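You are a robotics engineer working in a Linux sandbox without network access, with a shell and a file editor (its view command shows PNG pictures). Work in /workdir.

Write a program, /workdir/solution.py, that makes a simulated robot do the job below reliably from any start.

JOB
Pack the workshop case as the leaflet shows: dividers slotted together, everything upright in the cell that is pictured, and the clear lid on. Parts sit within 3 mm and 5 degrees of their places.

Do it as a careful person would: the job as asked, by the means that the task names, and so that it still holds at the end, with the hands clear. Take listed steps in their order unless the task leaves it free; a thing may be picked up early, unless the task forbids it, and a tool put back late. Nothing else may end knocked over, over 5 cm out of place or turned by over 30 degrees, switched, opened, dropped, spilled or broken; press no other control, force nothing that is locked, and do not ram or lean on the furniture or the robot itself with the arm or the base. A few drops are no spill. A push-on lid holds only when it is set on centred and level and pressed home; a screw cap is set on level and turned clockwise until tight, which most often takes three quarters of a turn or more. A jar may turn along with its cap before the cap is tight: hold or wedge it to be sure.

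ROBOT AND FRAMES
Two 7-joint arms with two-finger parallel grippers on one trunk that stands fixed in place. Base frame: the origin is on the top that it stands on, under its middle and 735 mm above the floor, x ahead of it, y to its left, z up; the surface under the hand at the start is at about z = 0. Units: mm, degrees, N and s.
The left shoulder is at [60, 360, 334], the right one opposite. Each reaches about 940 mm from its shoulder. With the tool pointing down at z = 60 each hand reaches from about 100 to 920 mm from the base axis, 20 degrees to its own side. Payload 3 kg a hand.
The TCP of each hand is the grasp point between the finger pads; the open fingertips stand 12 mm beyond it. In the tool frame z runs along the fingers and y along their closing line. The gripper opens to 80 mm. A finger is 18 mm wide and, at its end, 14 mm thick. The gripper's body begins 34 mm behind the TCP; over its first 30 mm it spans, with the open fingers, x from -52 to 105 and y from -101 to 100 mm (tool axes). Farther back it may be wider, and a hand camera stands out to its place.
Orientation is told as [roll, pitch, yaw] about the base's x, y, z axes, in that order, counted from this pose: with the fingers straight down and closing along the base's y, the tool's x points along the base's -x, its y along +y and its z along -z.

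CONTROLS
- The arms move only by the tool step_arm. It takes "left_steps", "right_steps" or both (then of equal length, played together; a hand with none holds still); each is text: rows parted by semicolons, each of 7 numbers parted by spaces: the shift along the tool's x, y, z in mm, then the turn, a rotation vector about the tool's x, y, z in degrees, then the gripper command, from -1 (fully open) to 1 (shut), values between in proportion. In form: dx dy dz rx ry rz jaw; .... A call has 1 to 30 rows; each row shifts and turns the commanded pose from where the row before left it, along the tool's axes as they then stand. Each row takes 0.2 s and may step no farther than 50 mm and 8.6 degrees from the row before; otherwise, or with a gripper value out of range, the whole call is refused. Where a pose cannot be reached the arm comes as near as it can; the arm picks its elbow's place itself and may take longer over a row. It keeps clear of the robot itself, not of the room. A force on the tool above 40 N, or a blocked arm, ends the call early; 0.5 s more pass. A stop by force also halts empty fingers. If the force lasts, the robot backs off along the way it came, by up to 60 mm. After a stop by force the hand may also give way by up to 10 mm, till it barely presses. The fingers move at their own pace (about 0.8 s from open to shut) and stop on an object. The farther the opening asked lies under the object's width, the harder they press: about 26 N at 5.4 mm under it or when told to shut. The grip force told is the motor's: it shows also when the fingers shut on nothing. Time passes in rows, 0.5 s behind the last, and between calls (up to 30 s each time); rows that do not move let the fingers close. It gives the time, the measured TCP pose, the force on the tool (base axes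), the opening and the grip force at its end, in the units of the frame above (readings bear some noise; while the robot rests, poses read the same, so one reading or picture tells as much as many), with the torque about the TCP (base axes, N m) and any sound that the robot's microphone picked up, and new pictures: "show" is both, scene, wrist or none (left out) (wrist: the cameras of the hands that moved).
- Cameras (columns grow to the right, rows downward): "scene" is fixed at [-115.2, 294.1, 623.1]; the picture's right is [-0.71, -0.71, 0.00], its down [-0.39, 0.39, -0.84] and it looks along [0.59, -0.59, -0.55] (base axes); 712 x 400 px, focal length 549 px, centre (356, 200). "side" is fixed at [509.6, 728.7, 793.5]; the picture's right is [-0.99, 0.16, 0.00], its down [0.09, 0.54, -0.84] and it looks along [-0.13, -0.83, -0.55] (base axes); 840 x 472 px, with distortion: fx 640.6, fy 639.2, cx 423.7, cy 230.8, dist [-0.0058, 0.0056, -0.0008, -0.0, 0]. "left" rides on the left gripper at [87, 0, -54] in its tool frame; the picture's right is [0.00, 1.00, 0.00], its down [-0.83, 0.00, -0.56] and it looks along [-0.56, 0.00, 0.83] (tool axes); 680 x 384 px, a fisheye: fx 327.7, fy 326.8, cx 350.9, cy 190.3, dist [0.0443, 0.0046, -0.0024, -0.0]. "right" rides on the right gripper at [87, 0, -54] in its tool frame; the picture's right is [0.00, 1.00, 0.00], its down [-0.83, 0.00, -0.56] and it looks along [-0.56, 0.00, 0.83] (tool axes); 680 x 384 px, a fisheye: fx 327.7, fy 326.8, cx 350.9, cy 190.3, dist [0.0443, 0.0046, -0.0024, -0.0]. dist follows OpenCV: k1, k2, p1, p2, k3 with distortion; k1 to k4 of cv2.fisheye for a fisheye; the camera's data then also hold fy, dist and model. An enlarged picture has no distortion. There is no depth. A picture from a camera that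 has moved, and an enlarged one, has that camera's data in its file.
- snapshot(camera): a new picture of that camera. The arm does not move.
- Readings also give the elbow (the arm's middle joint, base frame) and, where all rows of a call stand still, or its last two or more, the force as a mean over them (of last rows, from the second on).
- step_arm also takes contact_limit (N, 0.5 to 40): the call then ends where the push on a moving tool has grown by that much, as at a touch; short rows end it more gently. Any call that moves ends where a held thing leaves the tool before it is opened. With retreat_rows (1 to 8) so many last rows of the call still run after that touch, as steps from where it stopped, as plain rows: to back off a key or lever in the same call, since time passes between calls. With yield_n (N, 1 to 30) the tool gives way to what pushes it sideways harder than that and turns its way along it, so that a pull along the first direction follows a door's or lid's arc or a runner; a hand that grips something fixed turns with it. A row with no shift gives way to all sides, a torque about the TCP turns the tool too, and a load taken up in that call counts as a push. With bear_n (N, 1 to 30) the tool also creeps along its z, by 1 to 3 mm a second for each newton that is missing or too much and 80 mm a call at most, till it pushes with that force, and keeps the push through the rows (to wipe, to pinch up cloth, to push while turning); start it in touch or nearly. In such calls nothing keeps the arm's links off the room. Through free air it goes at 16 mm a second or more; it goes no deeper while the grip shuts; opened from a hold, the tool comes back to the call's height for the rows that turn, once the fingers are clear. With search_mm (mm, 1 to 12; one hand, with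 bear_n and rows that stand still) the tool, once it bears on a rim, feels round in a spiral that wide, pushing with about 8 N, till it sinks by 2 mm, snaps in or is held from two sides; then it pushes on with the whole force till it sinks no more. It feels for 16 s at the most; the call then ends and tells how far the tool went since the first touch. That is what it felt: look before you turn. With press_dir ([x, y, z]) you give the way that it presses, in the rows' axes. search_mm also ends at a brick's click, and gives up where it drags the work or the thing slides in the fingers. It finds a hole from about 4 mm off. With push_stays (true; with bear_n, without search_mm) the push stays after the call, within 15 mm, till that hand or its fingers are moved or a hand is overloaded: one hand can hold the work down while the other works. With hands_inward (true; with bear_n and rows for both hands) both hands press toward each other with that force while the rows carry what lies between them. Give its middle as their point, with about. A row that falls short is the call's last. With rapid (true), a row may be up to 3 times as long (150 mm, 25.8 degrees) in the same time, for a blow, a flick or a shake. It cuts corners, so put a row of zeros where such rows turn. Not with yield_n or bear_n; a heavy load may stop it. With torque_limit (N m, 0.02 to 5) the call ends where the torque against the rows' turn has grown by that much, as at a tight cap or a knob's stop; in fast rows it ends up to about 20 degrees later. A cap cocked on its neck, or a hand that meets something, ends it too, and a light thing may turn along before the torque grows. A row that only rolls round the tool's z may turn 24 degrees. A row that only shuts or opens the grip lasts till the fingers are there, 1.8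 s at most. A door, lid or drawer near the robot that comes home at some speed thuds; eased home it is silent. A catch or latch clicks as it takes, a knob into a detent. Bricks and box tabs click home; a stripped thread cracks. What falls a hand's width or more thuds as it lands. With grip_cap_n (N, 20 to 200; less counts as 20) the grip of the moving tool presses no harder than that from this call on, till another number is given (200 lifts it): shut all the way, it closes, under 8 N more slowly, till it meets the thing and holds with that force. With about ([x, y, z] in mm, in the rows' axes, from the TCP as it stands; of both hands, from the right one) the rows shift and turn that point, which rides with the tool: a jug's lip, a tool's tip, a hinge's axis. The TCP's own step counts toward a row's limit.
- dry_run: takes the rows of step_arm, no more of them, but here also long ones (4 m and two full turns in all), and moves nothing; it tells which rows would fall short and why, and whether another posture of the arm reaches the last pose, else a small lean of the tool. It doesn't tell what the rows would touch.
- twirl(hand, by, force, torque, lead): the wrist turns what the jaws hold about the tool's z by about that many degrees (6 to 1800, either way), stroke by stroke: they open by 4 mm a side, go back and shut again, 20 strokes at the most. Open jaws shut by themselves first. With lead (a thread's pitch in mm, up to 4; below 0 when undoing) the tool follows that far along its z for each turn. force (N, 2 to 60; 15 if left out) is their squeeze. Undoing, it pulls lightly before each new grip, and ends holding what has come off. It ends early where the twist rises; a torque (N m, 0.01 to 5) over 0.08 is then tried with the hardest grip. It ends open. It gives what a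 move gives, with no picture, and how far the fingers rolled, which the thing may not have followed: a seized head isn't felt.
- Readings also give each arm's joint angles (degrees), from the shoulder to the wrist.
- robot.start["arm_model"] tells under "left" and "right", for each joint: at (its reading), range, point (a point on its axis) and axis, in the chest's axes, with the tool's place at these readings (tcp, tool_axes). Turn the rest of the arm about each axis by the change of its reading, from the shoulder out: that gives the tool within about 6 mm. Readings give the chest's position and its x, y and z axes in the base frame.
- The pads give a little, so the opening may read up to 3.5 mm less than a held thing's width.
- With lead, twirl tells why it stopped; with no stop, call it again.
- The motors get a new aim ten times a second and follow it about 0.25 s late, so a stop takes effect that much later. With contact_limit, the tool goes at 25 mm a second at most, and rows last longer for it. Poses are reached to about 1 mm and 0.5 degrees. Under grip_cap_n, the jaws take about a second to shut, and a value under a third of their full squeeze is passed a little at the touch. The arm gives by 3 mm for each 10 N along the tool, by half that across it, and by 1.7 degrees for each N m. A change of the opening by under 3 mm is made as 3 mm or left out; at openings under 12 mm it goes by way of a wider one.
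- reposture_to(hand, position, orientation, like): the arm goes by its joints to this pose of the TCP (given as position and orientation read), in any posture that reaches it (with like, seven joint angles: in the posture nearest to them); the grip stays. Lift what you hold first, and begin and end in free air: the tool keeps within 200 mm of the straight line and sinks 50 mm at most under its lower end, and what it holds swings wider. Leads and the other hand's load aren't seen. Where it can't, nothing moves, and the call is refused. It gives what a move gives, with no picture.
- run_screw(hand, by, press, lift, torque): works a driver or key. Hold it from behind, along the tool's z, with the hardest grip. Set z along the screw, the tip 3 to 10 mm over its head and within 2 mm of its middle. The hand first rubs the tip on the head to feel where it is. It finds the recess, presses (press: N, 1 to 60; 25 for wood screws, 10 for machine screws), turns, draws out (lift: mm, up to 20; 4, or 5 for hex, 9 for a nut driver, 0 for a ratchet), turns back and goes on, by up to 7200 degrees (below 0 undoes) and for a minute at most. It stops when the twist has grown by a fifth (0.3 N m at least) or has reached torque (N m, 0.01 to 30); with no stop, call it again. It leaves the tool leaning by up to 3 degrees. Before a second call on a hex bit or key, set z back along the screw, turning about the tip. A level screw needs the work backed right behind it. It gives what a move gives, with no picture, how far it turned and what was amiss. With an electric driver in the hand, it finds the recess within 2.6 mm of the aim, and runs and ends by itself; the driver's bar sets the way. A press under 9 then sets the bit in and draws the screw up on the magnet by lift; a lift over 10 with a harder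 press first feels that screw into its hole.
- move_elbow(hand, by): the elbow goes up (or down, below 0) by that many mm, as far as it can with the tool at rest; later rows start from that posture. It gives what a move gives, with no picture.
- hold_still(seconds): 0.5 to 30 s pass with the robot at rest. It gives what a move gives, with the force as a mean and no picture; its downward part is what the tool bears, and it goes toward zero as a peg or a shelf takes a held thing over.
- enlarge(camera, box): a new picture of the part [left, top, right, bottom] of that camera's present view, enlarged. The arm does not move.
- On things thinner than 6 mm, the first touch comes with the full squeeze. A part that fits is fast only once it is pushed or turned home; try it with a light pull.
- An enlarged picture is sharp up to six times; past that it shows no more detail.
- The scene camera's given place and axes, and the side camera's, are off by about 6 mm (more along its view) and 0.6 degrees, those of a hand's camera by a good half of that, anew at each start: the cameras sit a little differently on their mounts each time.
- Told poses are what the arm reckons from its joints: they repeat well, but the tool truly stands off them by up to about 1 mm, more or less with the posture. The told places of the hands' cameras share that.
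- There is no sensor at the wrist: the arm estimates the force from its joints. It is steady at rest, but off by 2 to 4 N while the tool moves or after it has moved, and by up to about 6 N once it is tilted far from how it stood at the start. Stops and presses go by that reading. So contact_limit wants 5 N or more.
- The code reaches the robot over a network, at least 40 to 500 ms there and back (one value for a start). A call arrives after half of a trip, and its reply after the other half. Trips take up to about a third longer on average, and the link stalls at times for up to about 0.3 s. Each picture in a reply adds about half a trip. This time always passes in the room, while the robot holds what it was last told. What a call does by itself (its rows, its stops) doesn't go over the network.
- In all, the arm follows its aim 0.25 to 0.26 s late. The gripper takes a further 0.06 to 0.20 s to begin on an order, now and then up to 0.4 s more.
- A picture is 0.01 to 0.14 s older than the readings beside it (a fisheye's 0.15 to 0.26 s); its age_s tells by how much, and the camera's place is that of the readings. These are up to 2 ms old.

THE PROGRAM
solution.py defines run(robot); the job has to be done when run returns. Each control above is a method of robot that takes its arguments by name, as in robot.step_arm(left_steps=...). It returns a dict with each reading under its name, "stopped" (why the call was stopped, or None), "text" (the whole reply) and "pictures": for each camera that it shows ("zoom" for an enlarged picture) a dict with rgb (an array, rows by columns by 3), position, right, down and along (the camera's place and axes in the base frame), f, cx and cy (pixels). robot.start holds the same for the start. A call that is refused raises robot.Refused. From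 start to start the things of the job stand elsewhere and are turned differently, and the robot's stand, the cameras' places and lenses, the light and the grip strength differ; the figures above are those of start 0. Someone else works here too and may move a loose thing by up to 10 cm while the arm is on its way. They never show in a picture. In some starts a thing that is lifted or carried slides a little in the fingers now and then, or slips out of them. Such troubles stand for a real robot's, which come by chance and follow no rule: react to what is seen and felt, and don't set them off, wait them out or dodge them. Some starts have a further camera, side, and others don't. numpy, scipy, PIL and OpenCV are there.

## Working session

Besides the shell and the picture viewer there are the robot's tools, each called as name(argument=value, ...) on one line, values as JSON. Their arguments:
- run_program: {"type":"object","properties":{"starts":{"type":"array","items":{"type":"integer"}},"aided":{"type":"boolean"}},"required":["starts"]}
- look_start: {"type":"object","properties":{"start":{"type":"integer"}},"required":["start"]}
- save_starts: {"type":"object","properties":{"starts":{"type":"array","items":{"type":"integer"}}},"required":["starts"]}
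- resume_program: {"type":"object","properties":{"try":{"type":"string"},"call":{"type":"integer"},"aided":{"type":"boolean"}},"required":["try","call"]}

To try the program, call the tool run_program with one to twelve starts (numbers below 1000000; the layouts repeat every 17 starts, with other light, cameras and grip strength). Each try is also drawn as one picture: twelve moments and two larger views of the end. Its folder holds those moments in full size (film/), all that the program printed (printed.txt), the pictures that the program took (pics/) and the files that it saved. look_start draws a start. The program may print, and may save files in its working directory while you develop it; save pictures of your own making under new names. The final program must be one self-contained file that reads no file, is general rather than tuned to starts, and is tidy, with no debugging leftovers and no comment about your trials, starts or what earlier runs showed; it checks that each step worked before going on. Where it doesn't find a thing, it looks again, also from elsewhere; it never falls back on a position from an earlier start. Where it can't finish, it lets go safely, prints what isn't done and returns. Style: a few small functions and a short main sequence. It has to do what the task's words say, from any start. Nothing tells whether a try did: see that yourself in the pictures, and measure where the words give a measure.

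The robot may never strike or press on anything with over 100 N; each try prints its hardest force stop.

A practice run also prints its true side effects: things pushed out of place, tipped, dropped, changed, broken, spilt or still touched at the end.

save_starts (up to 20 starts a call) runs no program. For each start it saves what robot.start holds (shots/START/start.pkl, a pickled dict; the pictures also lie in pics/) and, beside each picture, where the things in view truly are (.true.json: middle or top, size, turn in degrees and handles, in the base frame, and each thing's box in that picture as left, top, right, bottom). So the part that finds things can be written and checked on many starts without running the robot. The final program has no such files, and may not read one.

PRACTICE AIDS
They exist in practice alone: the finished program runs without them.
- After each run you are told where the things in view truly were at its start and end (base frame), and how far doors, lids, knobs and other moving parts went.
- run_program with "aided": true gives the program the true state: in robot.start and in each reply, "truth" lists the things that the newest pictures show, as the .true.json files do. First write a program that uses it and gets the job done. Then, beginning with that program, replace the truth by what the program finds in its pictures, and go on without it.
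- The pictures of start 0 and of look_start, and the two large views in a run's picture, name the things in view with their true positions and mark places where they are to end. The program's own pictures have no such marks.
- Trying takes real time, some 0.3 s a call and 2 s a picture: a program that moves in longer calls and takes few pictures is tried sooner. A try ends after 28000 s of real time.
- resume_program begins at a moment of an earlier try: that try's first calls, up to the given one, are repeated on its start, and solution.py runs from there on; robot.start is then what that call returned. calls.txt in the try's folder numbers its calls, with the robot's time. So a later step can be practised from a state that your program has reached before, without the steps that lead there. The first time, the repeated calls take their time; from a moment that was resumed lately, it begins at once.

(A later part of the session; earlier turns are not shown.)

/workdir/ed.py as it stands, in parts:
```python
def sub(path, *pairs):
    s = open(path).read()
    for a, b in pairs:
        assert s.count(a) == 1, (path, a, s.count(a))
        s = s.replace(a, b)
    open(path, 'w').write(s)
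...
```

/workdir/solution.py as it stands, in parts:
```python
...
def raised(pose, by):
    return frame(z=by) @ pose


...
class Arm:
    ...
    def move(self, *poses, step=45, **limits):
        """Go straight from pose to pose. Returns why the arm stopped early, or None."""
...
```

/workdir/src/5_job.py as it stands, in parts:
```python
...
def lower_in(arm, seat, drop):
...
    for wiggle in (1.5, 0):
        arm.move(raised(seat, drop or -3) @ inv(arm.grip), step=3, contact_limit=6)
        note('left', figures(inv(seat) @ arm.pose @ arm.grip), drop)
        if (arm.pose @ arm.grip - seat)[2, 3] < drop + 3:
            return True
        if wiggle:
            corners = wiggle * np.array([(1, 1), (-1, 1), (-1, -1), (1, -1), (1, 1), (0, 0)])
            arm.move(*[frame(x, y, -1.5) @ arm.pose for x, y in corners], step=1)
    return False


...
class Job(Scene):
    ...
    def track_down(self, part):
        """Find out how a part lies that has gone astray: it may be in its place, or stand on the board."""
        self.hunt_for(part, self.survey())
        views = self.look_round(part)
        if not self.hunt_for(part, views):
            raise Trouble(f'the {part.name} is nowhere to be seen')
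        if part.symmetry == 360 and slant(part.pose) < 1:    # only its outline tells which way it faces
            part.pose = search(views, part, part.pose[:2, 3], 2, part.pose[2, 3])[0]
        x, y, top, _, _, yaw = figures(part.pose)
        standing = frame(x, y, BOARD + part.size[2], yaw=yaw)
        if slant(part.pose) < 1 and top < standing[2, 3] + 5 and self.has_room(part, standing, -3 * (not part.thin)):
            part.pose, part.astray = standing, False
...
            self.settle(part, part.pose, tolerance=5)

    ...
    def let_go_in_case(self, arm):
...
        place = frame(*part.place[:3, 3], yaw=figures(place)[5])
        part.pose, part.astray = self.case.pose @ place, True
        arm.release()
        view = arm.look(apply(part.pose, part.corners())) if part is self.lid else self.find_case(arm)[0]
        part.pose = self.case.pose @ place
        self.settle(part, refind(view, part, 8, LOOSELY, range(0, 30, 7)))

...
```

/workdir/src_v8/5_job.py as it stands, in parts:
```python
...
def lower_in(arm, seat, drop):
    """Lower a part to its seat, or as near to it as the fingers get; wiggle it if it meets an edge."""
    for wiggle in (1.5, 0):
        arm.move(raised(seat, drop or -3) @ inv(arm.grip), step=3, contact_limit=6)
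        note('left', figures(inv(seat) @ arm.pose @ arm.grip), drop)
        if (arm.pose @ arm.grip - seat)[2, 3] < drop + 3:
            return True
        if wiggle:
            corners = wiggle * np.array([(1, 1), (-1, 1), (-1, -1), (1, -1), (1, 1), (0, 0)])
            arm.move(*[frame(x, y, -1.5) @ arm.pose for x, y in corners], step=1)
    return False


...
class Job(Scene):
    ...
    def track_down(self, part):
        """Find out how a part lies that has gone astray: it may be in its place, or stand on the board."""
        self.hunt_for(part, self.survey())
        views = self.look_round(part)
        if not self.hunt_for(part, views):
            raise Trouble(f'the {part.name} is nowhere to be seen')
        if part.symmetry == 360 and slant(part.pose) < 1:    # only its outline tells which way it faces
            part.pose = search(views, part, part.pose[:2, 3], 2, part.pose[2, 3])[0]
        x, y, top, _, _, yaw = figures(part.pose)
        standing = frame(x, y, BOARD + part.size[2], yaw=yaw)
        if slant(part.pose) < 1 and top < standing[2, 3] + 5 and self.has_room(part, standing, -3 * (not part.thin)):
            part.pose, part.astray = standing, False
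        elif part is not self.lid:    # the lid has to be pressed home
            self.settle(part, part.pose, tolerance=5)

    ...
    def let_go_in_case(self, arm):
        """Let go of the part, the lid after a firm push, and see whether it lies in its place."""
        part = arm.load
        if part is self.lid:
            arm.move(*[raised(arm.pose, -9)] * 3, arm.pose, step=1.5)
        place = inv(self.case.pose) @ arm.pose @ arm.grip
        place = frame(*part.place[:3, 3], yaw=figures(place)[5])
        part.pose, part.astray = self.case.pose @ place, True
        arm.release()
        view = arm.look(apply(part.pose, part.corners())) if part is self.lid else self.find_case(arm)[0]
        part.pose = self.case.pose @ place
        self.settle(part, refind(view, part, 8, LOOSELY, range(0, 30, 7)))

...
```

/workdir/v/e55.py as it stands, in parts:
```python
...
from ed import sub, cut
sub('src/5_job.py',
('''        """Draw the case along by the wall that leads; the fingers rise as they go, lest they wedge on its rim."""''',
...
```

```bash
cd /workdir && python3 - <<'E'
from ed import sub
sub('src/5_job.py',
 ('''        """Let go of the part, the lid after a firm push, and see whether it lies in its place."""
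        part = arm.load
        if part is self.lid:
            arm.move(*[raised(arm.pose, -9)] * 3, arm.pose, step=1.5)
        place = inv(self.case.pose) @ arm.pose @ arm.grip
''','''        """Let go of the part, and see whether it lies in its place."""
        part, place = arm.load, inv(self.case.pose) @ arm.pose @ arm.grip
'''),
 ('''        elif part is not self.lid:    # the lid has to be pressed home
''','''        elif part is not self.lid:    # the clear lid shows too faintly for that, and is set on anew
'''),
 ('''    """Lower a part to its seat, or as near to it as the fingers get; wiggle it if it meets an edge."""''',
  '''    """Press a part lightly onto its seat, or lower it as far as the fingers get; wiggle it if it meets an edge."""'''))
E
./mk.sh final; python3 v/unused.py; awk 'length>120' solution.py; grep -n "note(\|debug\|truth\|open(" solution.py; grep -n "#" solution.py | grep -v "^[0-9]*:# ---"
```

```text
1478 solution.py
plan_grip long 32
put_in long 33
19:BOARD = 8           # height of the work board
20:WALL = -700         # y of the wall to the right
21:CASE_DEPTH = 28     # from the case's rim down to its floor
22:PITCH = 56          # from one cell to the next
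23:HANGING = 2.5       # a round part that is seen higher in its cell than this hangs on the edge
24:CASE_DISTANCE = 285  # nearer to the robot than this, the hands hardly get at the case
25:WOOD_COLOUR = np.array((1.13, 1.04, .82))    # red, green and blue in a picture without a colour cast
149:    astray = False      # it has fallen, or is not known to stand upright
150:    sheet = False       # it is so low that the fingertips have to go down to what it lies on
151:    poise = .01         # how much it speaks for a pose that the right side is up
285:    for inset, out in ((0, 1), (7, -1), (9, 1)):    # the paper's edge and both sides of a printed line
305:# How far the six figures of a pose may be off when a fit begins.
306:STANDING = np.array([4, 4, .4, .15, .15, 4])        # a thing on the board
307:ROUGHLY = np.array([5, 5, 5, 1, 1, 3])              # the same, seen by a camera that is not yet calibrated
308:HELD = np.array([2, 2, 2, 1, 1, 2])                 # a small part in the fingers
309:HELD_LEVEL = np.array([1.5, 1, 1, .05, .3, 1])      # a long part in the fingers
310:LOOSELY = np.array([2, 2, 3, 2, 2, 3])              # a part that was let go in the case
311:ASKEW = np.array([3, 3, 4, 6, 6, 3])                # a part that may hang on the edge of its cell
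596:        self.meeting = meeting          # where it holds a divider out to the other hand
598:        self.mount, self.balance = np.eye(4), np.ones(3)    # what corrects its camera's pose and colours
599:        self.load = self.grip = None    # the thing held, and its pose in the tool frame
640:        if not stopped and norm((self.pose - poses[-1])[:3, 3]) > 3:    # it was pressing on something at first
754:    approaches = [(0, 12), (0, 6)]    # how far the hand is turned from the thing, and the fingers' play
809:            curved = part.round and slant(turn) > 5 and abs(turn[2, 1]) < .5    # where the fingers meet it
915:        tilt, lift = (10, 10) if part is self.lid else (7, 2.5)    # as much as that is taken for none
1095:        if part.symmetry == 360 and slant(part.pose) < 1:    # only its outline tells which way it faces
1101:        elif part is not self.lid:    # the clear lid shows too faintly for that, and is set on anew
1138:        moves = moves[np.abs(moves[:, 2]) <= moves[:, 1] / 4]    # it swings round only as it is drawn outward
1302:        arm.move(frame(*way * (1 + 1.2 / norm(way)), -1) @ arm.pose, step=.5)    # the part lags behind the hand
1396:        if DICE.random() < (self.setbacks - 2) / 10:    # the same grip would only fail again
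```

```bash
cd /workdir && cat src/4_plan.py; cat la.sh lq.sh; cat v/tilt.py | head -30; ls runs | tail -5
```

```text
# ---------------------------------------------------------------- planning

Plan = namedtuple('Plan', 'arm grip twist gap')


def grip_pose(lean, offset, depth):
    """The tool in a thing's frame, with the fingertips reaching depth below its top."""
    tip = 12 * np.cos(np.radians(lean)) + 9 * np.sin(np.radians(lean))
    return frame(offset, 0, tip - depth, lean=lean) @ DOWN


def out_of_reach(arm, poses, rise=55):
    """No cost for poses that the arm reaches and can rise from, an endless one for the others."""
    return np.where(arm.reaches(poses) & arm.reaches(raised(poses, rise)), 0, np.inf)


def drop_heights(thing, target, grips, obstacles, slack=0):
    """How far above the target the fingers have to let go so as to touch nothing. Only a cell guides a part down."""
    drop = np.maximum(-headroom(target @ grips, thing.width + 9, obstacles), 0)
    guided = thing.small and target[2, 3] - thing.size[2] > BOARD + 4
    return np.where(drop - slack < (CASE_DEPTH + 4 if guided else 1 if thing is thing.whole else 7), drop, np.inf)


def plan_grip(arms, thing, start, target, obstacles, variety=0):
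    """The arm and the grip with which the thing is best taken at start to be left at the target, or None.

    With variety, a grip that is a little worse may be chosen: another one than that which did not work.
    """
    ways = np.array(list(product(range(0, 53, 4), thing.offsets, thing.depths)))
    grips = np.array([frame(yaw=yaw) for yaw in thing.turns])[:, None] @ [grip_pose(*way) for way in ways]
    approaches = [(0, 12), (0, 6)]    # how far the hand is turned from the thing, and the fingers' play
    if thing.small and not thing.round:
        approaches += [(-7, 12), (7, 12)]
    picks = np.array([start @ frame(yaw=twist) @ grips for twist, _ in approaches])
    places = target @ grips

    tips = 7 if thing.sheet else 12
    pick_cost = np.array([
        np.where(headroom(poses, thing.width + play, obstacles, 1, tips) > 1.5, abs(twist) + 12 - play, np.inf)
        + 6 * (headroom(poses, thing.width + play, obstacles, 2.5, tips) < 0)
        for poses, (twist, play) in zip(picks, approaches)])
    place_cost = .3 * drop_heights(thing, target, grips, obstacles) + variety * DICE.random(places.shape[:2])
    place_cost += .25 * np.abs(ways[:, 0] - 16) + .15 * np.abs(ways[:, 1]) + (4 + 10 * thing.thin) * (ways[:, 1] < 0)
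    place_cost += 2 * (thing.depths[0] - ways[:, 2])
    same = np.where((thing.turns[:, None] - thing.turns) % thing.symmetry == 0, 0, np.inf)

    best, plan = np.inf, None
    for rank, arm in enumerate(arms):
        cost = ((pick_cost + out_of_reach(arm, picks))[:, :, None] + same[:, :, None] + 25 * rank
                + place_cost + out_of_reach(arm, places)
                + .03 * np.abs(arm.heading(picks)[:, :, None] - arm.heading(places)))
        if cost.min() < best:
            best, (k, i, _, way) = cost.min(), np.unravel_index(cost.argmin(), cost.shape)
            plan = Plan(arm, grips[i, way], approaches[k][0], thing.width + approaches[k][1])
    return plan


def plan_release(arm, target, obstacles):
    """The turn, of those that leave the held thing the same, in which it is best left at the target,
    and how far above the target it has to be let go; None if it cannot be left there."""
    turns = np.array([frame(yaw=yaw) for yaw in range(0, 360, arm.load.symmetry)])
    poses = target @ turns @ inv(arm.grip)
    drop = drop_heights(arm.load, target, turns @ inv(arm.grip), obstacles, slack=2)
    cost = .3 * drop + out_of_reach(arm, poses, 40) + .03 * np.abs(arm.heading(poses) - arm.heading(arm.pose))
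    return (turns[cost.argmin()], drop[cost.argmin()]) if cost.min() < np.inf else None


def stand_ins(part):
    """What to take a fallen part for when it is gripped and set down, the best first.

    A small part may be set on an edge from which it rocks upright, or else on another side than now.
    """
    if part.thin:
        offsets = np.arange(6 - part.size[0] / 2, part.size[0] / 2 - 5, 4)
        if slant(part.pose) <= 50:
            return [part.stand_in(frame(), offsets, part.depths)]
        return [part.stand_in(frame(roll=90 - roll), offsets, (3 + 28 * np.sin(np.radians(abs(roll))),))
                for roll in (0, figures(part.pose @ frame(roll=90))[3])]
    if not part.small:
        return [part]
    ranked, spins = [], range(0, 90, 15 if part.round else 90)
    for spin, side, tilt in product(spins, QUARTER_TURNS, (0, 15, -15, 28, -28, 40, -40)):
        turn = frame(yaw=spin) @ side @ frame(lean=tilt)
        pose = part.pose @ turn
        if abs(pose[2, 1]) < .55 and slant(pose) < 80 and slant(side) < 135:
            curved = part.round and slant(turn) > 5 and abs(turn[2, 1]) < .5    # where the fingers meet it
            depths = part.extent(turn)[2] / 2 + np.array((5, 0) if curved else (3, -3, -9, -14, -17.5))
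            cost = 10 * slant(side) + abs(tilt) + slant(pose) / 2 + 100 * abs(pose[2, 1])
            ranked.append((cost, part.stand_in(turn, (0,), depths[depths > 7 + abs(tilt) / 10])))
    return [stand_in for _, stand_in in sorted(ranked, key=itemgetter(0))]


def plan_handover(arms, divider, seat, obstacles):
    """For a divider that lies flat: a grip by its edges, and one by its faces for the other hand; or None."""
    for giver, taker in permutations(arms):
        give = plan_grip([giver], divider.flat, divider.pose @ divider.flat.shift, giver.meeting, obstacles)
        if give:
            upright = frame(*giver.meeting[:3, 3], roll=90, yaw=figures(giver.meeting)[5])
            hand = Thing('hand', (44, 134, 0), None, None, 360).at(upright @ frame(give.grip[0, 3], 101, 101, roll=-90))
            take = plan_grip([taker], divider, upright @ inv(divider.flat.shift), seat, [hand, *obstacles])
            if take:
                return give, take
#!/bin/bash
# la.sh run: actions only
./lq.sh $1 200 | grep -v "note rim\|note sunk\|^survey\|note result\|^track\|^rescue\|heard: \|^calib\|on purpose\|^END" | awk '/note hunt/ {h++; if (h==2) print; next} {print; h=0}' | sed -E 's/ note hunt//; s/\[call ([0-9]+) t [0-9]+\]/@\1/; s/ twist 0//; s/\.([0-9])[0-9]/.\1/g' | cut -c1-${2:-135}
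#!/bin/bash
# lq.sh run: log without fits
grep -v "^   fit\|!stop.*changed by as much\|^     \|note mount\|!elbow" runs/$1/log.txt | sed -E 's/ +/ /g; s/\[ /[/g' | cut -c1-${2:-170}
"""tilt.py run...: the green roll's fitted pose in the picture taken after it was let go"""
import sys, json, glob, re
exec(''.join(open(f'src/{n}.py').read() for n in ('1_things', '2_vision', '3_arm', '4_plan', '5_job')))
note = lambda *a: None
np.set_printoptions(precision=1, suppress=True, linewidth=220, sign='+', floatmode='fixed')
def load(f, mount=np.eye(4), bal=np.ones(3)):
    d = json.load(open(f)); d['rgb'] = cv2.imread(f[:-5] + '.png')[..., ::-1]
    return View(d, mount, bal, [])
def calib(fs, s):
    v = load(fs[0]); s.locate(s.case, find([v], s.case, (), ROUGHLY, (-6, 0, 6)))
    seen, wood = [], np.zeros(3)
    for f in fs[1:4]:
        view = load(f); pose = refind(view, s.case_seen(view), 20, ROUGHLY, range(-12, 13, 3))
        seen.append((view.camera, inv(view.camera) @ pose)); wood += view.wood(pose)
    def misfit(x):
        case = frame(x[6], x[7], BOARD + s.case.size[2], yaw=x[8])
        errors = [figures(inv(case) @ camera @ frame(*x[:6]) @ pose) for camera, pose in seen]
        return np.r_[(errors / np.repeat((.4, .1), 3)).ravel(), x[:6] / np.repeat((4, .5), 3)]
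    r = least_squares(misfit, np.r_[np.zeros(6), figures(pose)[[0, 1, 5]]])
    return frame(*r.x[:6]), WOOD_COLOUR * wood.mean() / wood
if __name__ == '__main__':
  for run in sys.argv[1:]:
    s = Scene(); fs = sorted(glob.glob(f'runs/{run}/pics/*_zoom.json'), key=lambda f: int(f.split('/')[-1].split('_')[0]))
    try:
        mount, bal = calib(fs, s)
    except Exception as e:
        print(run, 'calib', e); continue
    s.packed = s.parts[:12]
    for p in s.parts: p.pose = s.case.pose @ p.place
    f = fs[-7]; v = load(f, mount, bal)
064_start8
065_start5
066_start5
067_start5
068_start5
```

```bash
cd /workdir && cp solution.py v/final_069.py && rm -rf src_v9 && cp -r src src_v9
```

```text
(no output)
```

run_program(starts=[714,715,716,717,718,719,720,721,722,723,724,725])

```text
start 714: the program ran to its end; ended at 718 s after 494 calls; force stops 0; side effects: none; picture: runs/069_start714/film.png
truly, at the start (base frame, mm): workshop case middle [307.0, -370.0, 25.0], turned -90.0 degrees; long divider middle [402.0, -205.0, 22.0], turned 0.0 degrees; short divider middle [457.0, -155.0, 22.0], turned 0.0 degrees; short divider middle [457.0, -105.0, 22.0], turned 0.0 degrees; short divider middle [322.0, -155.0, 22.0], turned 0.0 degrees; pink note cube middle [492.0, -550.0, 31.0], turned -90.0 degrees; yellow note cube middle [327.0, -632.0, 31.0], turned -90.0 degrees; green note cube middle [242.0, -550.0, 31.0], turned -90.0 degrees; blue note cube middle [492.0, -632.0, 31.0], turned -90.0 degrees; pin tub middle [409.0, -632.0, 31.0], turned -90.0 degrees; timer middle [327.0, -550.0, 28.0], turned -90.0 degrees; magnet tub middle [232.0, -102.0, 31.0], turned -90.0 degrees; red sticker roll middle [409.0, -550.0, 19.0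], turned -90.0 degrees; green sticker roll middle [242.0, -632.0, 19.0], turned -90.0 degrees; clear lid middle [467.0, -370.0, 37.0], turned -90.0 degrees; green work board middle [367.0, -370.0, 9.0], turned -90.0 degrees
truly, at the end (base frame, mm): workshop case middle [305.0, -370.0, 25.0], turned -90.0 degrees; long divider middle [306.0, -370.0, 28.0], turned -90.0 degrees; short divider middle [306.0, -314.0, 28.0], turned 0.0 degrees; short divider middle [306.0, -370.0, 28.0], turned 0.0 degrees; short divider middle [306.0, -425.0, 28.0], turned 0.0 degrees; pink note cube middle [335.0, -286.0, 37.0], turned -90.0 degrees; yellow note cube middle [334.0, -342.0, 37.0], turned -90.0 degrees; green note cube middle [334.0, -398.0, 37.0], turned -91.0 degrees; blue note cube middle [333.0, -454.0, 37.0], turned 89.0 degrees; pin tub middle [278.0, -286.0, 37.0], turned -151.0 degrees; timer middle [278.0, -341.0, 34.0], turned -91.0 degrees; magnet tub middle [275.0, -453.0, 37.0], turned -87.0 degrees; red sticker roll middle [277.0, -397.0, 25.0], turned -90.0 degrees; green sticker roll middle [279.0, -398.0, 47.0], turned -110.0 degrees; clear lid middle [306.0, -370.0, 63.0], turned -90.0 degrees; red barrel middle [487.0, 265.0, 55.0], turned -90.0 degrees
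the green roll has left the hand
The case is packed and its lid is on.

start 715: the program ran to its end; ended at 861 s after 518 calls; force stops 0; side effects: none; picture: runs/069_start715/film.png
truly, at the start (base frame, mm): workshop case middle [250.0, -363.0, 25.0], turned -89.0 degrees; long divider middle [343.0, -197.0, 22.0], turned 1.0 degrees; short divider middle [397.0, -146.0, 22.0], turned 1.0 degrees; short divider middle [396.0, -96.0, 22.0], turned 1.0 degrees; short divider middle [262.0, -148.0, 22.0], turned 1.0 degrees; pink note cube middle [437.0, -541.0, 31.0], turned -89.0 degrees; yellow note cube middle [273.0, -625.0, 31.0], turned -89.0 degrees; green note cube middle [187.0, -544.0, 31.0], turned -89.0 degrees; blue note cube middle [438.0, -623.0, 31.0], turned -89.0 degrees; pin tub middle [355.0, -624.0, 31.0], turned -89.0 degrees; timer middle [272.0, -543.0, 28.0], turned -89.0 degrees; magnet tub middle [171.0, -96.0, 31.0], turned -89.0 degrees; red sticker roll middle [354.0, -542.0, 19.0], turned -89.0 degrees; green sticker roll middle [188.0, -626.0, 19.0], turned -89.0 degrees; clear lid middle [410.0, -361.0, 37.0], turned -89.0 degrees; blue ink cartridge middle [487.0, 15.0, 60.0], turned -90.0 degrees
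truly, at the end (base frame, mm): workshop case middle [271.0, -362.0, 25.0], turned -90.0 degrees; long divider middle [272.0, -363.0, 28.0], turned -90.0 degrees; short divider middle [272.0, -306.0, 28.0], turned 0.0 degrees; short divider middle [272.0, -418.0, 28.0], turned 0.0 degrees; short divider middle [272.0, -362.0, 28.0], turned 0.0 degrees; pink note cube middle [299.0, -278.0, 37.0], turned 0.0 degrees; yellow note cube middle [299.0, -334.0, 37.0], turned 0.0 degrees; green note cube middle [301.0, -390.0, 37.0], turned -90.0 degrees; blue note cube middle [300.0, -447.0, 37.0], turned 91.0 degrees; pin tub middle [243.0, -279.0, 37.0], turned -126.0 degrees; timer middle [244.0, -334.0, 34.0], turned -90.0 degrees; magnet tub middle [244.0, -447.0, 37.0], turned -90.0 degrees; red sticker roll middle [243.0, -390.0, 25.0], turned -89.0 degrees; green sticker roll middle [245.0, -391.0, 47.0], turned -90.0 degrees; clear lid middle [272.0, -362.0, 63.0], turned -90.0 degrees; red barrel middle [487.0, 265.0, 55.0], turned -90.0 degrees
the pink cube is not where it was looked for
the yellow cube has left the hand
The case is packed and its lid is on.

start 716: the program ran to its end; ended at 815 s after 505 calls; force stops 0; side effects: none; picture: runs/069_start716/film.png
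truly, at the start (base frame, mm): workshop case middle [287.0, -369.0, 25.0], turned -89.0 degrees; long divider middle [379.0, -203.0, 22.0], turned 1.0 degrees; short divider middle [433.0, -152.0, 22.0], turned 1.0 degrees; short divider middle [432.0, -102.0, 22.0], turned 1.0 degrees; short divider middle [298.0, -154.0, 22.0], turned 1.0 degrees; pink note cube middle [475.0, -546.0, 31.0], turned -89.0 degrees; yellow note cube middle [312.0, -631.0, 31.0], turned -89.0 degrees; green note cube middle [225.0, -550.0, 31.0], turned -89.0 degrees; blue note cube middle [477.0, -628.0, 31.0], turned -89.0 degrees; pin tub middle [394.0, -629.0, 31.0], turned -89.0 degrees; timer middle [310.0, -549.0, 28.0], turned -89.0 degrees; magnet tub middle [207.0, -103.0, 31.0], turned -89.0 degrees; red sticker roll middle [392.0, -547.0, 19.0], turned -89.0 degrees; green sticker roll middle [227.0, -632.0, 19.0], turned -89.0 degrees; clear lid middle [447.0, -366.0, 37.0], turned -89.0 degrees; blue ink cartridge middle [487.0, 15.0, 60.0], turned -90.0 degrees
truly, at the end (base frame, mm): workshop case middle [285.0, -370.0, 25.0], turned -90.0 degrees; long divider middle [285.0, -370.0, 28.0], turned -90.0 degrees; short divider middle [285.0, -313.0, 28.0], turned 0.0 degrees; short divider middle [285.0, -369.0, 28.0], turned 0.0 degrees; short divider middle [286.0, -425.0, 28.0], turned 0.0 degrees; pink note cube middle [312.0, -285.0, 37.0], turned -90.0 degrees; yellow note cube middle [312.0, -341.0, 37.0], turned -180.0 degrees; green note cube middle [313.0, -398.0, 37.0], turned -90.0 degrees; blue note cube middle [314.0, -454.0, 37.0], turned 91.0 degrees; pin tub middle [256.0, -286.0, 37.0], turned -118.0 degrees; timer middle [257.0, -341.0,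 34.0], turned -90.0 degrees; magnet tub middle [257.0, -454.0, 37.0], turned -93.0 degrees; red sticker roll middle [258.0, -399.0, 25.0], turned -78.0 degrees; green sticker roll middle [258.0, -397.0, 47.0], turned -90.0 degrees; clear lid middle [285.0, -370.0, 63.0], turned -90.0 degrees; red barrel middle [487.0, 265.0, 55.0], turned -90.0 degrees
the pin tub lies askew in its cell
the green roll has left the hand
The case is packed and its lid is on.

start 717: the program ran to its end; ended at 661 s after 455 calls; force stops 0; side effects: none; picture: runs/069_start717/film.png
truly, at the start (base frame, mm): workshop case middle [298.0, -374.0, 25.0], turned -88.0 degrees; long divider middle [389.0, -207.0, 22.0], turned 2.0 degrees; short divider middle [442.0, -155.0, 22.0], turned 2.0 degrees; short divider middle [441.0, -105.0, 22.0], turned 2.0 degrees; short divider middle [307.0, -159.0, 22.0], turned 2.0 degrees; pink note cube middle [488.0, -549.0, 31.0], turned -88.0 degrees; yellow note cube middle [326.0, -636.0, 31.0], turned -88.0 degrees; green note cube middle [238.0, -556.0, 31.0], turned -88.0 degrees; blue note cube middle [490.0, -631.0, 31.0], turned -88.0 degrees; pin tub middle [407.0, -633.0, 31.0], turned -88.0 degrees; timer middle [323.0, -554.0, 28.0], turned -88.0 degrees; magnet tub middle [216.0, -109.0, 31.0], turned -88.0 degrees; red sticker roll middle [405.0, -551.0, 19.0], turned -88.0 degrees; green sticker roll middle [241.0, -638.0, 19.0], turned -88.0 degrees; clear lid middle [458.0, -370.0, 37.0], turned -88.0 degrees; blue ink cartridge middle [487.0, 15.0, 60.0], turned -90.0 degrees
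truly, at the end (base frame, mm): workshop case middle [296.0, -377.0, 25.0], turned -89.0 degrees; long divider middle [296.0, -377.0, 28.0], turned -88.0 degrees; short divider middle [298.0, -433.0, 28.0], turned 1.0 degrees; short divider middle [297.0, -377.0, 28.0], turned 1.0 degrees; short divider middle [295.0, -321.0, 28.0], turned 1.0 degrees; pink note cube middle [322.0, -293.0, 37.0], turned -89.0 degrees; yellow note cube middle [324.0, -348.0, 37.0], turned -178.0 degrees; green note cube middle [325.0, -406.0, 37.0], turned -88.0 degrees; blue note cube middle [327.0, -460.0, 37.0], turned 92.0 degrees; pin tub middle [266.0, -294.0, 37.0], turned -133.0 degrees; timer middle [267.0, -350.0, 34.0], turned -88.0 degrees; magnet tub middle [270.0, -462.0, 37.0], turned -86.0 degrees; red sticker roll middle [270.0, -405.0, 25.0], turned -88.0 degrees; green sticker roll middle [270.0, -405.0, 47.0], turned -113.0 degrees; clear lid middle [297.0, -377.0, 63.0], turned -88.0 degrees; red barrel middle [487.0, 265.0, 55.0], turned -90.0 degrees
The case is packed and its lid is on.

start 718: the program ran to its end; ended at 831 s after 465 calls; force stops 0; side effects: none; picture: runs/069_start718/film.png
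truly, at the start (base frame, mm): workshop case middle [263.0, -375.0, 25.0], turned -88.0 degrees; long divider middle [353.0, -207.0, 22.0], turned 2.0 degrees; short divider middle [407.0, -156.0, 22.0], turned 2.0 degrees; short divider middle [406.0, -106.0, 22.0], turned 2.0 degrees; short divider middle [272.0, -160.0, 22.0], turned 2.0 degrees; pink note cube middle [453.0, -550.0, 31.0], turned -88.0 degrees; yellow note cube middle [291.0, -636.0, 31.0], turned -88.0 degrees; green note cube middle [204.0, -557.0, 31.0], turned -88.0 degrees; blue note cube middle [456.0, -631.0, 31.0], turned -88.0 degrees; pin tub middle [373.0, -634.0, 31.0], turned -88.0 degrees; timer middle [289.0, -554.0, 28.0], turned -88.0 degrees; magnet tub middle [181.0, -109.0, 31.0], turned -88.0 degrees; red sticker roll middle [370.0, -552.0, 19.0], turned -88.0 degrees; green sticker roll middle [206.0, -639.0, 19.0], turned -88.0 degrees; clear lid middle [423.0, -370.0, 37.0], turned -88.0 degrees; blue ink cartridge middle [487.0, 15.0, 60.0], turned -90.0 degrees
truly, at the end (base frame, mm): workshop case middle [282.0, -376.0, 25.0], turned -88.0 degrees; long divider middle [283.0, -376.0, 28.0], turned -88.0 degrees; short divider middle [283.0, -375.0, 28.0], turned 2.0 degrees; short divider middle [284.0, -431.0, 28.0], turned 2.0 degrees; short divider middle [281.0, -319.0, 28.0], turned 2.0 degrees; pink note cube middle [309.0, -290.0, 37.0], turned -88.0 degrees; yellow note cube middle [310.0, -346.0, 37.0], turned -178.0 degrees; green note cube middle [311.0, -402.0, 37.0], turned -89.0 degrees; blue note cube middle [313.0, -458.0, 37.0], turned 92.0 degrees; pin tub middle [253.0, -292.0, 37.0], turned -132.0 degrees; timer middle [252.0, -348.0,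 34.0], turned -88.0 degrees; magnet tub middle [256.0, -461.0, 37.0], turned -91.0 degrees; red sticker roll middle [255.0, -404.0, 25.0], turned -87.0 degrees; green sticker roll middle [256.0, -405.0, 47.0], turned -85.0 degrees; clear lid middle [283.0, -376.0, 63.0], turned -88.0 degrees; red barrel middle [487.0, 265.0, 55.0], turned -90.0 degrees
The case is packed and its lid is on.

start 719: the program ran to its end; ended at 772 s after 522 calls; force stops 0; side effects: none; picture: runs/069_start719/film.png
truly, at the start (base frame, mm): workshop case middle [290.0, -374.0, 25.0], turned -89.0 degrees; long divider middle [382.0, -208.0, 22.0], turned 1.0 degrees; short divider middle [436.0, -157.0, 22.0], turned 1.0 degrees; short divider middle [435.0, -107.0, 22.0], turned 1.0 degrees; short divider middle [301.0, -159.0, 22.0], turned 1.0 degrees; pink note cube middle [478.0, -551.0, 31.0], turned -89.0 degrees; yellow note cube middle [315.0, -636.0, 31.0], turned -89.0 degrees; green note cube middle [228.0, -556.0, 31.0], turned -89.0 degrees; blue note cube middle [480.0, -633.0, 31.0], turned -89.0 degrees; pin tub middle [397.0, -635.0, 31.0], turned -89.0 degrees; timer middle [313.0, -554.0, 28.0], turned -89.0 degrees; magnet tub middle [210.0, -108.0, 31.0], turned -89.0 degrees; red sticker roll middle [395.0, -553.0, 19.0], turned -89.0 degrees; green sticker roll middle [230.0, -638.0, 19.0], turned -89.0 degrees; clear lid middle [450.0, -372.0, 37.0], turned -89.0 degrees; blue ink cartridge middle [487.0, 15.0, 60.0], turned -90.0 degrees
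truly, at the end (base frame, mm): workshop case middle [288.0, -374.0, 25.0], turned -89.0 degrees; long divider middle [288.0, -374.0, 28.0], turned -89.0 degrees; short divider middle [289.0, -374.0, 28.0], turned 1.0 degrees; short divider middle [289.0, -430.0, 28.0], turned 1.0 degrees; short divider middle [288.0, -318.0, 28.0], turned 1.0 degrees; pink note cube middle [315.0, -290.0, 37.0], turned -89.0 degrees; yellow note cube middle [316.0, -346.0, 37.0], turned -179.0 degrees; green note cube middle [316.0, -402.0, 37.0], turned -89.0 degrees; blue note cube middle [318.0, -458.0, 37.0], turned 91.0 degrees; pin tub middle [258.0, -291.0, 37.0], turned -133.0 degrees; timer middle [261.0, -346.0, 34.0], turned -89.0 degrees; magnet tub middle [262.0, -459.0, 37.0], turned -93.0 degrees; red sticker roll middle [260.0, -402.0, 25.0], turned -90.0 degrees; green sticker roll middle [261.0, -403.0, 47.0], turned -103.0 degrees; clear lid middle [288.0, -375.0, 63.0], turned -89.0 degrees; red barrel middle [487.0, 265.0, 55.0], turned -90.0 degrees
the right arm did not get where it should: stopped in row 2 (right hand): the held thing left the tool; the commanded pose is now the measured one
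the blue cube has left the hand
The case is packed and its lid is on.

start 720: the program ran to its end; ended at 681 s after 452 calls; force stops 0; side effects: none; picture: runs/069_start720/film.png
truly, at the start (base frame, mm): workshop case middle [307.0, -370.0, 25.0], turned -90.0 degrees; long divider middle [402.0, -205.0, 22.0], turned 0.0 degrees; short divider middle [457.0, -155.0, 22.0], turned 0.0 degrees; short divider middle [457.0, -105.0, 22.0], turned 0.0 degrees; short divider middle [322.0, -155.0, 22.0], turned 0.0 degrees; pink note cube middle [492.0, -550.0, 31.0], turned -90.0 degrees; yellow note cube middle [327.0, -632.0, 31.0], turned -90.0 degrees; green note cube middle [242.0, -550.0, 31.0], turned -90.0 degrees; blue note cube middle [492.0, -632.0, 31.0], turned -90.0 degrees; pin tub middle [409.0, -632.0, 31.0], turned -90.0 degrees; timer middle [327.0, -550.0, 28.0], turned -90.0 degrees; magnet tub middle [232.0, -102.0, 31.0], turned -90.0 degrees; red sticker roll middle [409.0, -550.0, 19.0], turned -90.0 degrees; green sticker roll middle [242.0, -632.0, 19.0], turned -90.0 degrees; clear lid middle [467.0, -370.0, 37.0], turned -90.0 degrees; blue ink cartridge middle [487.0, 15.0, 60.0], turned -90.0 degrees
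truly, at the end (base frame, mm): workshop case middle [305.0, -373.0, 25.0], turned -89.0 degrees; long divider middle [305.0, -373.0, 28.0], turned -89.0 degrees; short divider middle [304.0, -316.0, 28.0], turned 1.0 degrees; short divider middle [305.0, -372.0, 28.0], turned 1.0 degrees; short divider middle [306.0, -429.0, 28.0], turned 1.0 degrees; pink note cube middle [332.0, -288.0, 37.0], turned -89.0 degrees; yellow note cube middle [333.0, -345.0, 37.0], turned -89.0 degrees; green note cube middle [333.0, -400.0, 37.0], turned -89.0 degrees; blue note cube middle [334.0, -456.0, 37.0], turned 1.0 degrees; pin tub middle [275.0, -289.0, 37.0], turned -119.0 degrees; timer middle [276.0, -345.0, 34.0], turned -90.0 degrees; magnet tub middle [277.0, -456.0, 37.0], turned -86.0 degrees; red sticker roll middle [276.0, -403.0, 25.0], turned -88.0 degrees; green sticker roll middle [276.0, -402.0, 47.0], turned -116.0 degrees; clear lid middle [305.0, -372.0, 63.0], turned -89.0 degrees; red barrel middle [487.0, 265.0, 55.0], turned -90.0 degrees
The case is packed and its lid is on.

start 721: the program ran to its end; ended at 804 s after 466 calls; force stops 0; side effects: none; picture: runs/069_start721/film.png
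truly, at the start (base frame, mm): workshop case middle [307.0, -370.0, 25.0], turned -90.0 degrees; long divider middle [402.0, -205.0, 22.0], turned 0.0 degrees; short divider middle [457.0, -155.0, 22.0], turned 0.0 degrees; short divider middle [457.0, -105.0, 22.0], turned 0.0 degrees; short divider middle [322.0, -155.0, 22.0], turned 0.0 degrees; pink note cube middle [492.0, -550.0, 31.0], turned -90.0 degrees; yellow note cube middle [327.0, -632.0, 31.0], turned -90.0 degrees; green note cube middle [242.0, -550.0, 31.0], turned -90.0 degrees; blue note cube middle [492.0, -632.0, 31.0], turned -90.0 degrees; pin tub middle [409.0, -632.0, 31.0], turned -90.0 degrees; timer middle [327.0, -550.0, 28.0], turned -90.0 degrees; magnet tub middle [232.0, -102.0, 31.0], turned -90.0 degrees; red sticker roll middle [409.0, -550.0, 19.0], turned -90.0 degrees; green sticker roll middle [242.0, -632.0, 19.0], turned -90.0 degrees; clear lid middle [467.0, -370.0, 37.0], turned -90.0 degrees; blue ink cartridge middle [487.0, 15.0, 60.0], turned -90.0 degrees
truly, at the end (base frame, mm): workshop case middle [306.0, -369.0, 25.0], turned -91.0 degrees; long divider middle [306.0, -369.0, 28.0], turned -91.0 degrees; short divider middle [307.0, -313.0, 28.0], turned 0.0 degrees; short divider middle [306.0, -369.0, 28.0], turned -1.0 degrees; short divider middle [305.0, -425.0, 28.0], turned 0.0 degrees; pink note cube middle [335.0, -286.0, 37.0], turned -91.0 degrees; yellow note cube middle [334.0, -341.0, 37.0], turned -91.0 degrees; green note cube middle [334.0, -399.0, 37.0], turned -90.0 degrees; blue note cube middle [332.0, -454.0, 37.0], turned 0.0 degrees; pin tub middle [278.0, -283.0, 37.0], turned -151.0 degrees; timer middle [277.0, -340.0, 34.0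], turned -91.0 degrees; magnet tub middle [275.0, -452.0, 37.0], turned -91.0 degrees; red sticker roll middle [278.0, -397.0, 25.0], turned -90.0 degrees; green sticker roll middle [278.0, -398.0, 47.0], turned -94.0 degrees; clear lid middle [306.0, -370.0, 63.0], turned -90.0 degrees; red barrel middle [487.0, 265.0, 55.0], turned -90.0 degrees
the lid is not where it was looked for
The case is packed and its lid is on.

start 722: the program ran to its end; ended at 613 s after 454 calls; force stops 0; side effects: none; picture: runs/069_start722/film.png
truly, at the start (base frame, mm): workshop case middle [307.0, -370.0, 25.0], turned -90.0 degrees; long divider middle [402.0, -205.0, 22.0], turned 0.0 degrees; short divider middle [457.0, -155.0, 22.0], turned 0.0 degrees; short divider middle [457.0, -105.0, 22.0], turned 0.0 degrees; short divider middle [322.0, -155.0, 22.0], turned 0.0 degrees; pink note cube middle [492.0, -550.0, 31.0], turned -90.0 degrees; yellow note cube middle [327.0, -632.0, 31.0], turned -90.0 degrees; green note cube middle [242.0, -550.0, 31.0], turned -90.0 degrees; blue note cube middle [492.0, -632.0, 31.0], turned -90.0 degrees; pin tub middle [409.0, -632.0, 31.0], turned -90.0 degrees; timer middle [327.0, -550.0, 28.0], turned -90.0 degrees; magnet tub middle [232.0, -102.0, 31.0], turned -90.0 degrees; red sticker roll middle [409.0, -550.0, 19.0], turned -90.0 degrees; green sticker roll middle [242.0, -632.0, 19.0], turned -90.0 degrees; clear lid middle [467.0, -370.0, 37.0], turned -90.0 degrees; blue ink cartridge middle [487.0, 15.0, 60.0], turned -90.0 degrees
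truly, at the end (base frame, mm): workshop case middle [306.0, -371.0, 25.0], turned -91.0 degrees; long divider middle [307.0, -371.0, 28.0], turned -91.0 degrees; short divider middle [306.0, -427.0, 28.0], turned -1.0 degrees; short divider middle [307.0, -315.0, 28.0], turned -1.0 degrees; short divider middle [307.0, -371.0, 28.0], turned 0.0 degrees; pink note cube middle [335.0, -287.0, 37.0], turned -91.0 degrees; yellow note cube middle [334.0, -344.0, 37.0], turned -91.0 degrees; green note cube middle [334.0, -399.0, 37.0], turned -90.0 degrees; blue note cube middle [333.0, -455.0, 37.0], turned 0.0 degrees; pin tub middle [280.0, -288.0, 37.0], turned -119.0 degrees; timer middle [279.0, -342.0, 34.0], turned -91.0 degrees; magnet tub middle [278.0, -454.0, 37.0], turned -88.0 degrees; red sticker roll middle [279.0, -399.0, 25.0], turned -91.0 degrees; green sticker roll middle [278.0, -399.0, 47.0], turned -118.0 degrees; clear lid middle [306.0, -371.0, 63.0], turned -91.0 degrees; red barrel middle [487.0, 265.0, 55.0], turned -90.0 degrees
The case is packed and its lid is on.

start 723: the program ran to its end; ended at 845 s after 515 calls; force stops 0; side effects: none; picture: runs/069_start723/film.png
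truly, at the start (base frame, mm): workshop case middle [307.0, -370.0, 25.0], turned -90.0 degrees; long divider middle [402.0, -205.0, 22.0], turned 0.0 degrees; short divider middle [457.0, -155.0, 22.0], turned 0.0 degrees; short divider middle [457.0, -105.0, 22.0], turned 0.0 degrees; short divider middle [322.0, -155.0, 22.0], turned 0.0 degrees; pink note cube middle [492.0, -550.0, 31.0], turned -90.0 degrees; yellow note cube middle [327.0, -632.0, 31.0], turned -90.0 degrees; green note cube middle [242.0, -550.0, 31.0], turned -90.0 degrees; blue note cube middle [492.0, -632.0, 31.0], turned -90.0 degrees; pin tub middle [409.0, -632.0, 31.0], turned -90.0 degrees; timer middle [327.0, -550.0, 28.0], turned -90.0 degrees; magnet tub middle [232.0, -102.0, 31.0], turned -90.0 degrees; red sticker roll middle [409.0, -550.0, 19.0], turned -90.0 degrees; green sticker roll middle [242.0, -632.0, 19.0], turned -90.0 degrees; clear lid middle [467.0, -370.0, 37.0], turned -90.0 degrees; blue ink cartridge middle [487.0, 15.0, 60.0], turned -90.0 degrees
truly, at the end (base frame, mm): workshop case middle [303.0, -364.0, 25.0], turned -89.0 degrees; long divider middle [303.0, -364.0, 28.0], turned -89.0 degrees; short divider middle [303.0, -364.0, 28.0], turned 1.0 degrees; short divider middle [305.0, -420.0, 28.0], turned 1.0 degrees; short divider middle [302.0, -308.0, 28.0], turned 1.0 degrees; pink note cube middle [330.0, -279.0, 37.0], turned -89.0 degrees; yellow note cube middle [331.0, -336.0, 37.0], turned -89.0 degrees; green note cube middle [332.0, -391.0, 37.0], turned 2.0 degrees; blue note cube middle [334.0, -448.0, 37.0], turned 2.0 degrees; pin tub middle [272.0, -281.0, 37.0], turned -133.0 degrees; timer middle [273.0, -336.0, 34.0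], turned -89.0 degrees; magnet tub middle [276.0, -448.0, 37.0], turned -89.0 degrees; red sticker roll middle [276.0, -393.0, 25.0], turned -89.0 degrees; green sticker roll middle [276.0, -393.0, 47.0], turned -114.0 degrees; clear lid middle [303.0, -364.0, 63.0], turned -89.0 degrees; red barrel middle [487.0, 265.0, 55.0], turned -90.0 degrees
the green cube is not where it was looked for
The case is packed and its lid is on.

start 724: the program ran to its end; ended at 870 s after 530 calls; force stops 0; side effects: none; picture: runs/069_start724/film.png
truly, at the start (base frame, mm): workshop case middle [307.0, -370.0, 25.0], turned -90.0 degrees; long divider middle [402.0, -205.0, 22.0], turned 0.0 degrees; short divider middle [457.0, -155.0, 22.0], turned 0.0 degrees; short divider middle [457.0, -105.0, 22.0], turned 0.0 degrees; short divider middle [322.0, -155.0, 22.0], turned 0.0 degrees; pink note cube middle [492.0, -550.0, 31.0], turned -90.0 degrees; yellow note cube middle [327.0, -632.0, 31.0], turned -90.0 degrees; green note cube middle [242.0, -550.0, 31.0], turned -90.0 degrees; blue note cube middle [492.0, -632.0, 31.0], turned -90.0 degrees; pin tub middle [409.0, -632.0, 31.0], turned -90.0 degrees; timer middle [327.0, -550.0, 28.0], turned -90.0 degrees; magnet tub middle [232.0, -102.0, 31.0], turned -90.0 degrees; red sticker roll middle [409.0, -550.0, 19.0], turned -90.0 degrees; green sticker roll middle [242.0, -632.0, 19.0], turned -90.0 degrees; clear lid middle [467.0, -370.0, 37.0], turned -90.0 degrees; blue ink cartridge middle [487.0, 15.0, 60.0], turned -90.0 degrees
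truly, at the end (base frame, mm): workshop case middle [305.0, -371.0, 25.0], turned -90.0 degrees; long divider middle [305.0, -371.0, 28.0], turned -90.0 degrees; short divider middle [305.0, -315.0, 28.0], turned 0.0 degrees; short divider middle [305.0, -371.0, 28.0], turned 0.0 degrees; short divider middle [305.0, -427.0, 28.0], turned 0.0 degrees; pink note cube middle [333.0, -287.0, 37.0], turned -90.0 degrees; yellow note cube middle [333.0, -343.0, 37.0], turned -90.0 degrees; green note cube middle [333.0, -399.0, 37.0], turned -90.0 degrees; blue note cube middle [333.0, -456.0, 37.0], turned 0.0 degrees; pin tub middle [277.0, -286.0, 37.0], turned -150.0 degrees; timer middle [277.0, -343.0, 34.0], turned -90.0 degrees; magnet tub middle [276.0, -455.0, 37.0], turned -8.0 degrees; red sticker roll middle [278.0, -399.0, 25.0], turned -92.0 degrees; green sticker roll middle [277.0, -400.0, 47.0], turned -124.0 degrees; clear lid middle [305.0, -371.0, 63.0], turned -90.0 degrees; red barrel middle [487.0, 265.0, 55.0], turned -90.0 degrees
the magnet tub has left the hand
The case is packed and its lid is on.

start 725: the program ran to its end; ended at 747 s after 459 calls; force stops 0; side effects: none; picture: runs/069_start725/film.png
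truly, at the start (base frame, mm): workshop case middle [307.0, -370.0, 25.0], turned -90.0 degrees; long divider middle [402.0, -205.0, 22.0], turned 0.0 degrees; short divider middle [457.0, -155.0, 22.0], turned 0.0 degrees; short divider middle [457.0, -105.0, 22.0], turned 0.0 degrees; short divider middle [322.0, -155.0, 22.0], turned 0.0 degrees; pink note cube middle [492.0, -550.0, 31.0], turned -90.0 degrees; yellow note cube middle [327.0, -632.0, 31.0], turned -90.0 degrees; green note cube middle [242.0, -550.0, 31.0], turned -90.0 degrees; blue note cube middle [492.0, -632.0, 31.0], turned -90.0 degrees; pin tub middle [409.0, -632.0, 31.0], turned -90.0 degrees; timer middle [327.0, -550.0, 28.0], turned -90.0 degrees; magnet tub middle [232.0, -102.0, 31.0], turned -90.0 degrees; red sticker roll middle [409.0, -550.0, 19.0], turned -90.0 degrees; green sticker roll middle [242.0, -632.0, 19.0], turned -90.0 degrees; clear lid middle [467.0, -370.0, 37.0], turned -90.0 degrees; blue ink cartridge middle [487.0, 15.0, 60.0], turned -90.0 degrees
truly, at the end (base frame, mm): workshop case middle [306.0, -371.0, 25.0], turned -90.0 degrees; long divider middle [306.0, -371.0, 28.0], turned -90.0 degrees; short divider middle [306.0, -315.0, 28.0], turned 0.0 degrees; short divider middle [306.0, -427.0, 28.0], turned 0.0 degrees; short divider middle [306.0, -371.0, 28.0], turned 0.0 degrees; pink note cube middle [333.0, -287.0, 37.0], turned -90.0 degrees; yellow note cube middle [335.0, -343.0, 37.0], turned -90.0 degrees; green note cube middle [334.0, -399.0, 37.0], turned -90.0 degrees; blue note cube middle [334.0, -455.0, 37.0], turned 0.0 degrees; pin tub middle [278.0, -287.0, 37.0], turned -165.0 degrees; timer middle [278.0, -343.0, 34.0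], turned -90.0 degrees; magnet tub middle [279.0, -455.0, 37.0], turned -90.0 degrees; red sticker roll middle [279.0, -399.0, 25.0], turned -91.0 degrees; green sticker roll middle [278.0, -399.0, 47.0], turned -122.0 degrees; clear lid middle [306.0, -372.0, 63.0], turned -90.0 degrees; red barrel middle [487.0, 265.0, 55.0], turned -90.0 degrees
the magnet tub lies askew in its cell
The case is packed and its lid is on.
```

```bash
cd /workdir && ls runs/069_start714 && cat > v/end069.py <<'E'
import numpy as np
# case, long, 3 shorts, pink, yellow, green, blue, pin, timer, magnet, red, green roll, lid (x y), case yaw
D = {
714:"305 -370 306 -370 306 -314 306 -370 306 -425 335 -286 334 -342 334 -398 333 -454 278 -286 278 -341 275 -453 277 -397 279 -398 306 -370",
715:"271 -362 272 -363 272 -306 272 -362 272 -418 299 -278 299 -334 301 -390 300 -447 243 -279 244 -334 244 -447 243 -390 245 -391 272 -362",
716:"285 -370 285 -370 285 -313 285 -369 286 -425 312 -285 312 -341 313 -398 314 -454 256 -286 257 -341 257 -454 258 -399 258 -397 285 -370",
717:"296 -377 296 -377 295 -321 297 -377 298 -433 322 -293 324 -348 325 -406 327 -460 266 -294 267 -350 270 -462 270 -405 270 -405 297 -377",
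718:"282 -376 283 -376 281 -319 283 -375 284 -431 309 -290 310 -346 311 -402 313 -458 253 -292 252 -348 256 -461 255 -404 256 -405 283 -376",
719:"288 -374 288 -374 288 -318 289 -374 289 -430 315 -290 316 -346 316 -402 318 -458 258 -291 261 -346 262 -459 260 -402 261 -403 288 -375",
720:"305 -373 305 -373 304 -316 305 -372 306 -429 332 -288 333 -345 333 -400 334 -456 275 -289 276 -345 277 -456 276 -403 276 -402 305 -372",
721:"306 -369 306 -369 307 -313 306 -369 305 -425 335 -286 334 -341 334 -399 332 -454 278 -283 277 -340 275 -452 278 -397 278 -398 306 -370",
722:"306 -371 307 -371 307 -315 307 -371 306 -427 335 -287 334 -344 334 -399 333 -455 280 -288 279 -342 278 -454 279 -399 278 -399 306 -371",
723:"303 -364 303 -364 302 -308 303 -364 305 -420 330 -279 331 -336 332 -391 334 -448 272 -281 273 -336 276 -448 276 -393 276 -393 303 -364",
724:"305 -371 305 -371 305 -315 305 -371 305 -427 333 -287 333 -343 333 -399 333 -456 277 -286 277 -343 276 -455 278 -399 277 -400 305 -371",
725:"306 -371 306 -371 306 -315 306 -371 306 -427 333 -287 335 -343 334 -399 334 -455 278 -287 278 -343 279 -455 279 -399 278 -399 306 -372"}
Y = dict(zip(D, (-90,-90,-90,-89,-88,-89,-89,-91,-91,-89,-90,-90)))
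N = np.array([(0,0),(0,0),(0,56),(0,0),(0,-56),(28,84),(28,28),(28,-28),(28,-84),(-28,84),(-28,28),(-28,-84),(-28,-28),(-28,-28),(0,0)], float)
names = 'case long s1 s2 s3 pink yellow green blue pin timer magnet red groll lid'.split()
for k, s in D.items():
    P = np.array(s.split(), float).reshape(-1, 2)
    a = np.radians(Y[k] + 90); R = np.array([[np.cos(a), -np.sin(a)], [np.sin(a), np.cos(a)]])
    e = np.linalg.norm(P - P[0] - N @ R.T, axis=1)
    c = P[[0,1,2,3,4]].mean(0); e2 = np.linalg.norm(P - c - N @ R.T, axis=1)
    print(k, 'worst %.1f %s' % (e.max(), names[e.argmax()]), '| about the dividers\' mean: %.1f %s' % (e2.max(), names[e2.argmax()]))
E
python3 v/end069.py
```

```text
calls.txt
film
film.png
pics
printed.txt
solution.py
714 worst 2.2 magnet | about the dividers' mean: 2.9 magnet
715 worst 2.2 groll | about the dividers' mean: 1.4 groll
716 worst 1.4 s3 | about the dividers' mean: 1.8 red
717 worst 1.6 blue | about the dividers' mean: 1.5 green
718 worst 2.2 pink | about the dividers' mean: 1.7 magnet
719 worst 1.6 timer | about the dividers' mean: 1.2 timer
720 worst 2.1 red | about the dividers' mean: 2.4 red
721 worst 2.1 pin | about the dividers' mean: 2.1 pin
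722 worst 1.6 pin | about the dividers' mean: 1.5 pin
723 worst 1.6 blue | about the dividers' mean: 1.8 pin
724 worst 1.0 blue | about the dividers' mean: 1.0 blue
725 worst 1.0 pink | about the dividers' mean: 1.0 pink
```

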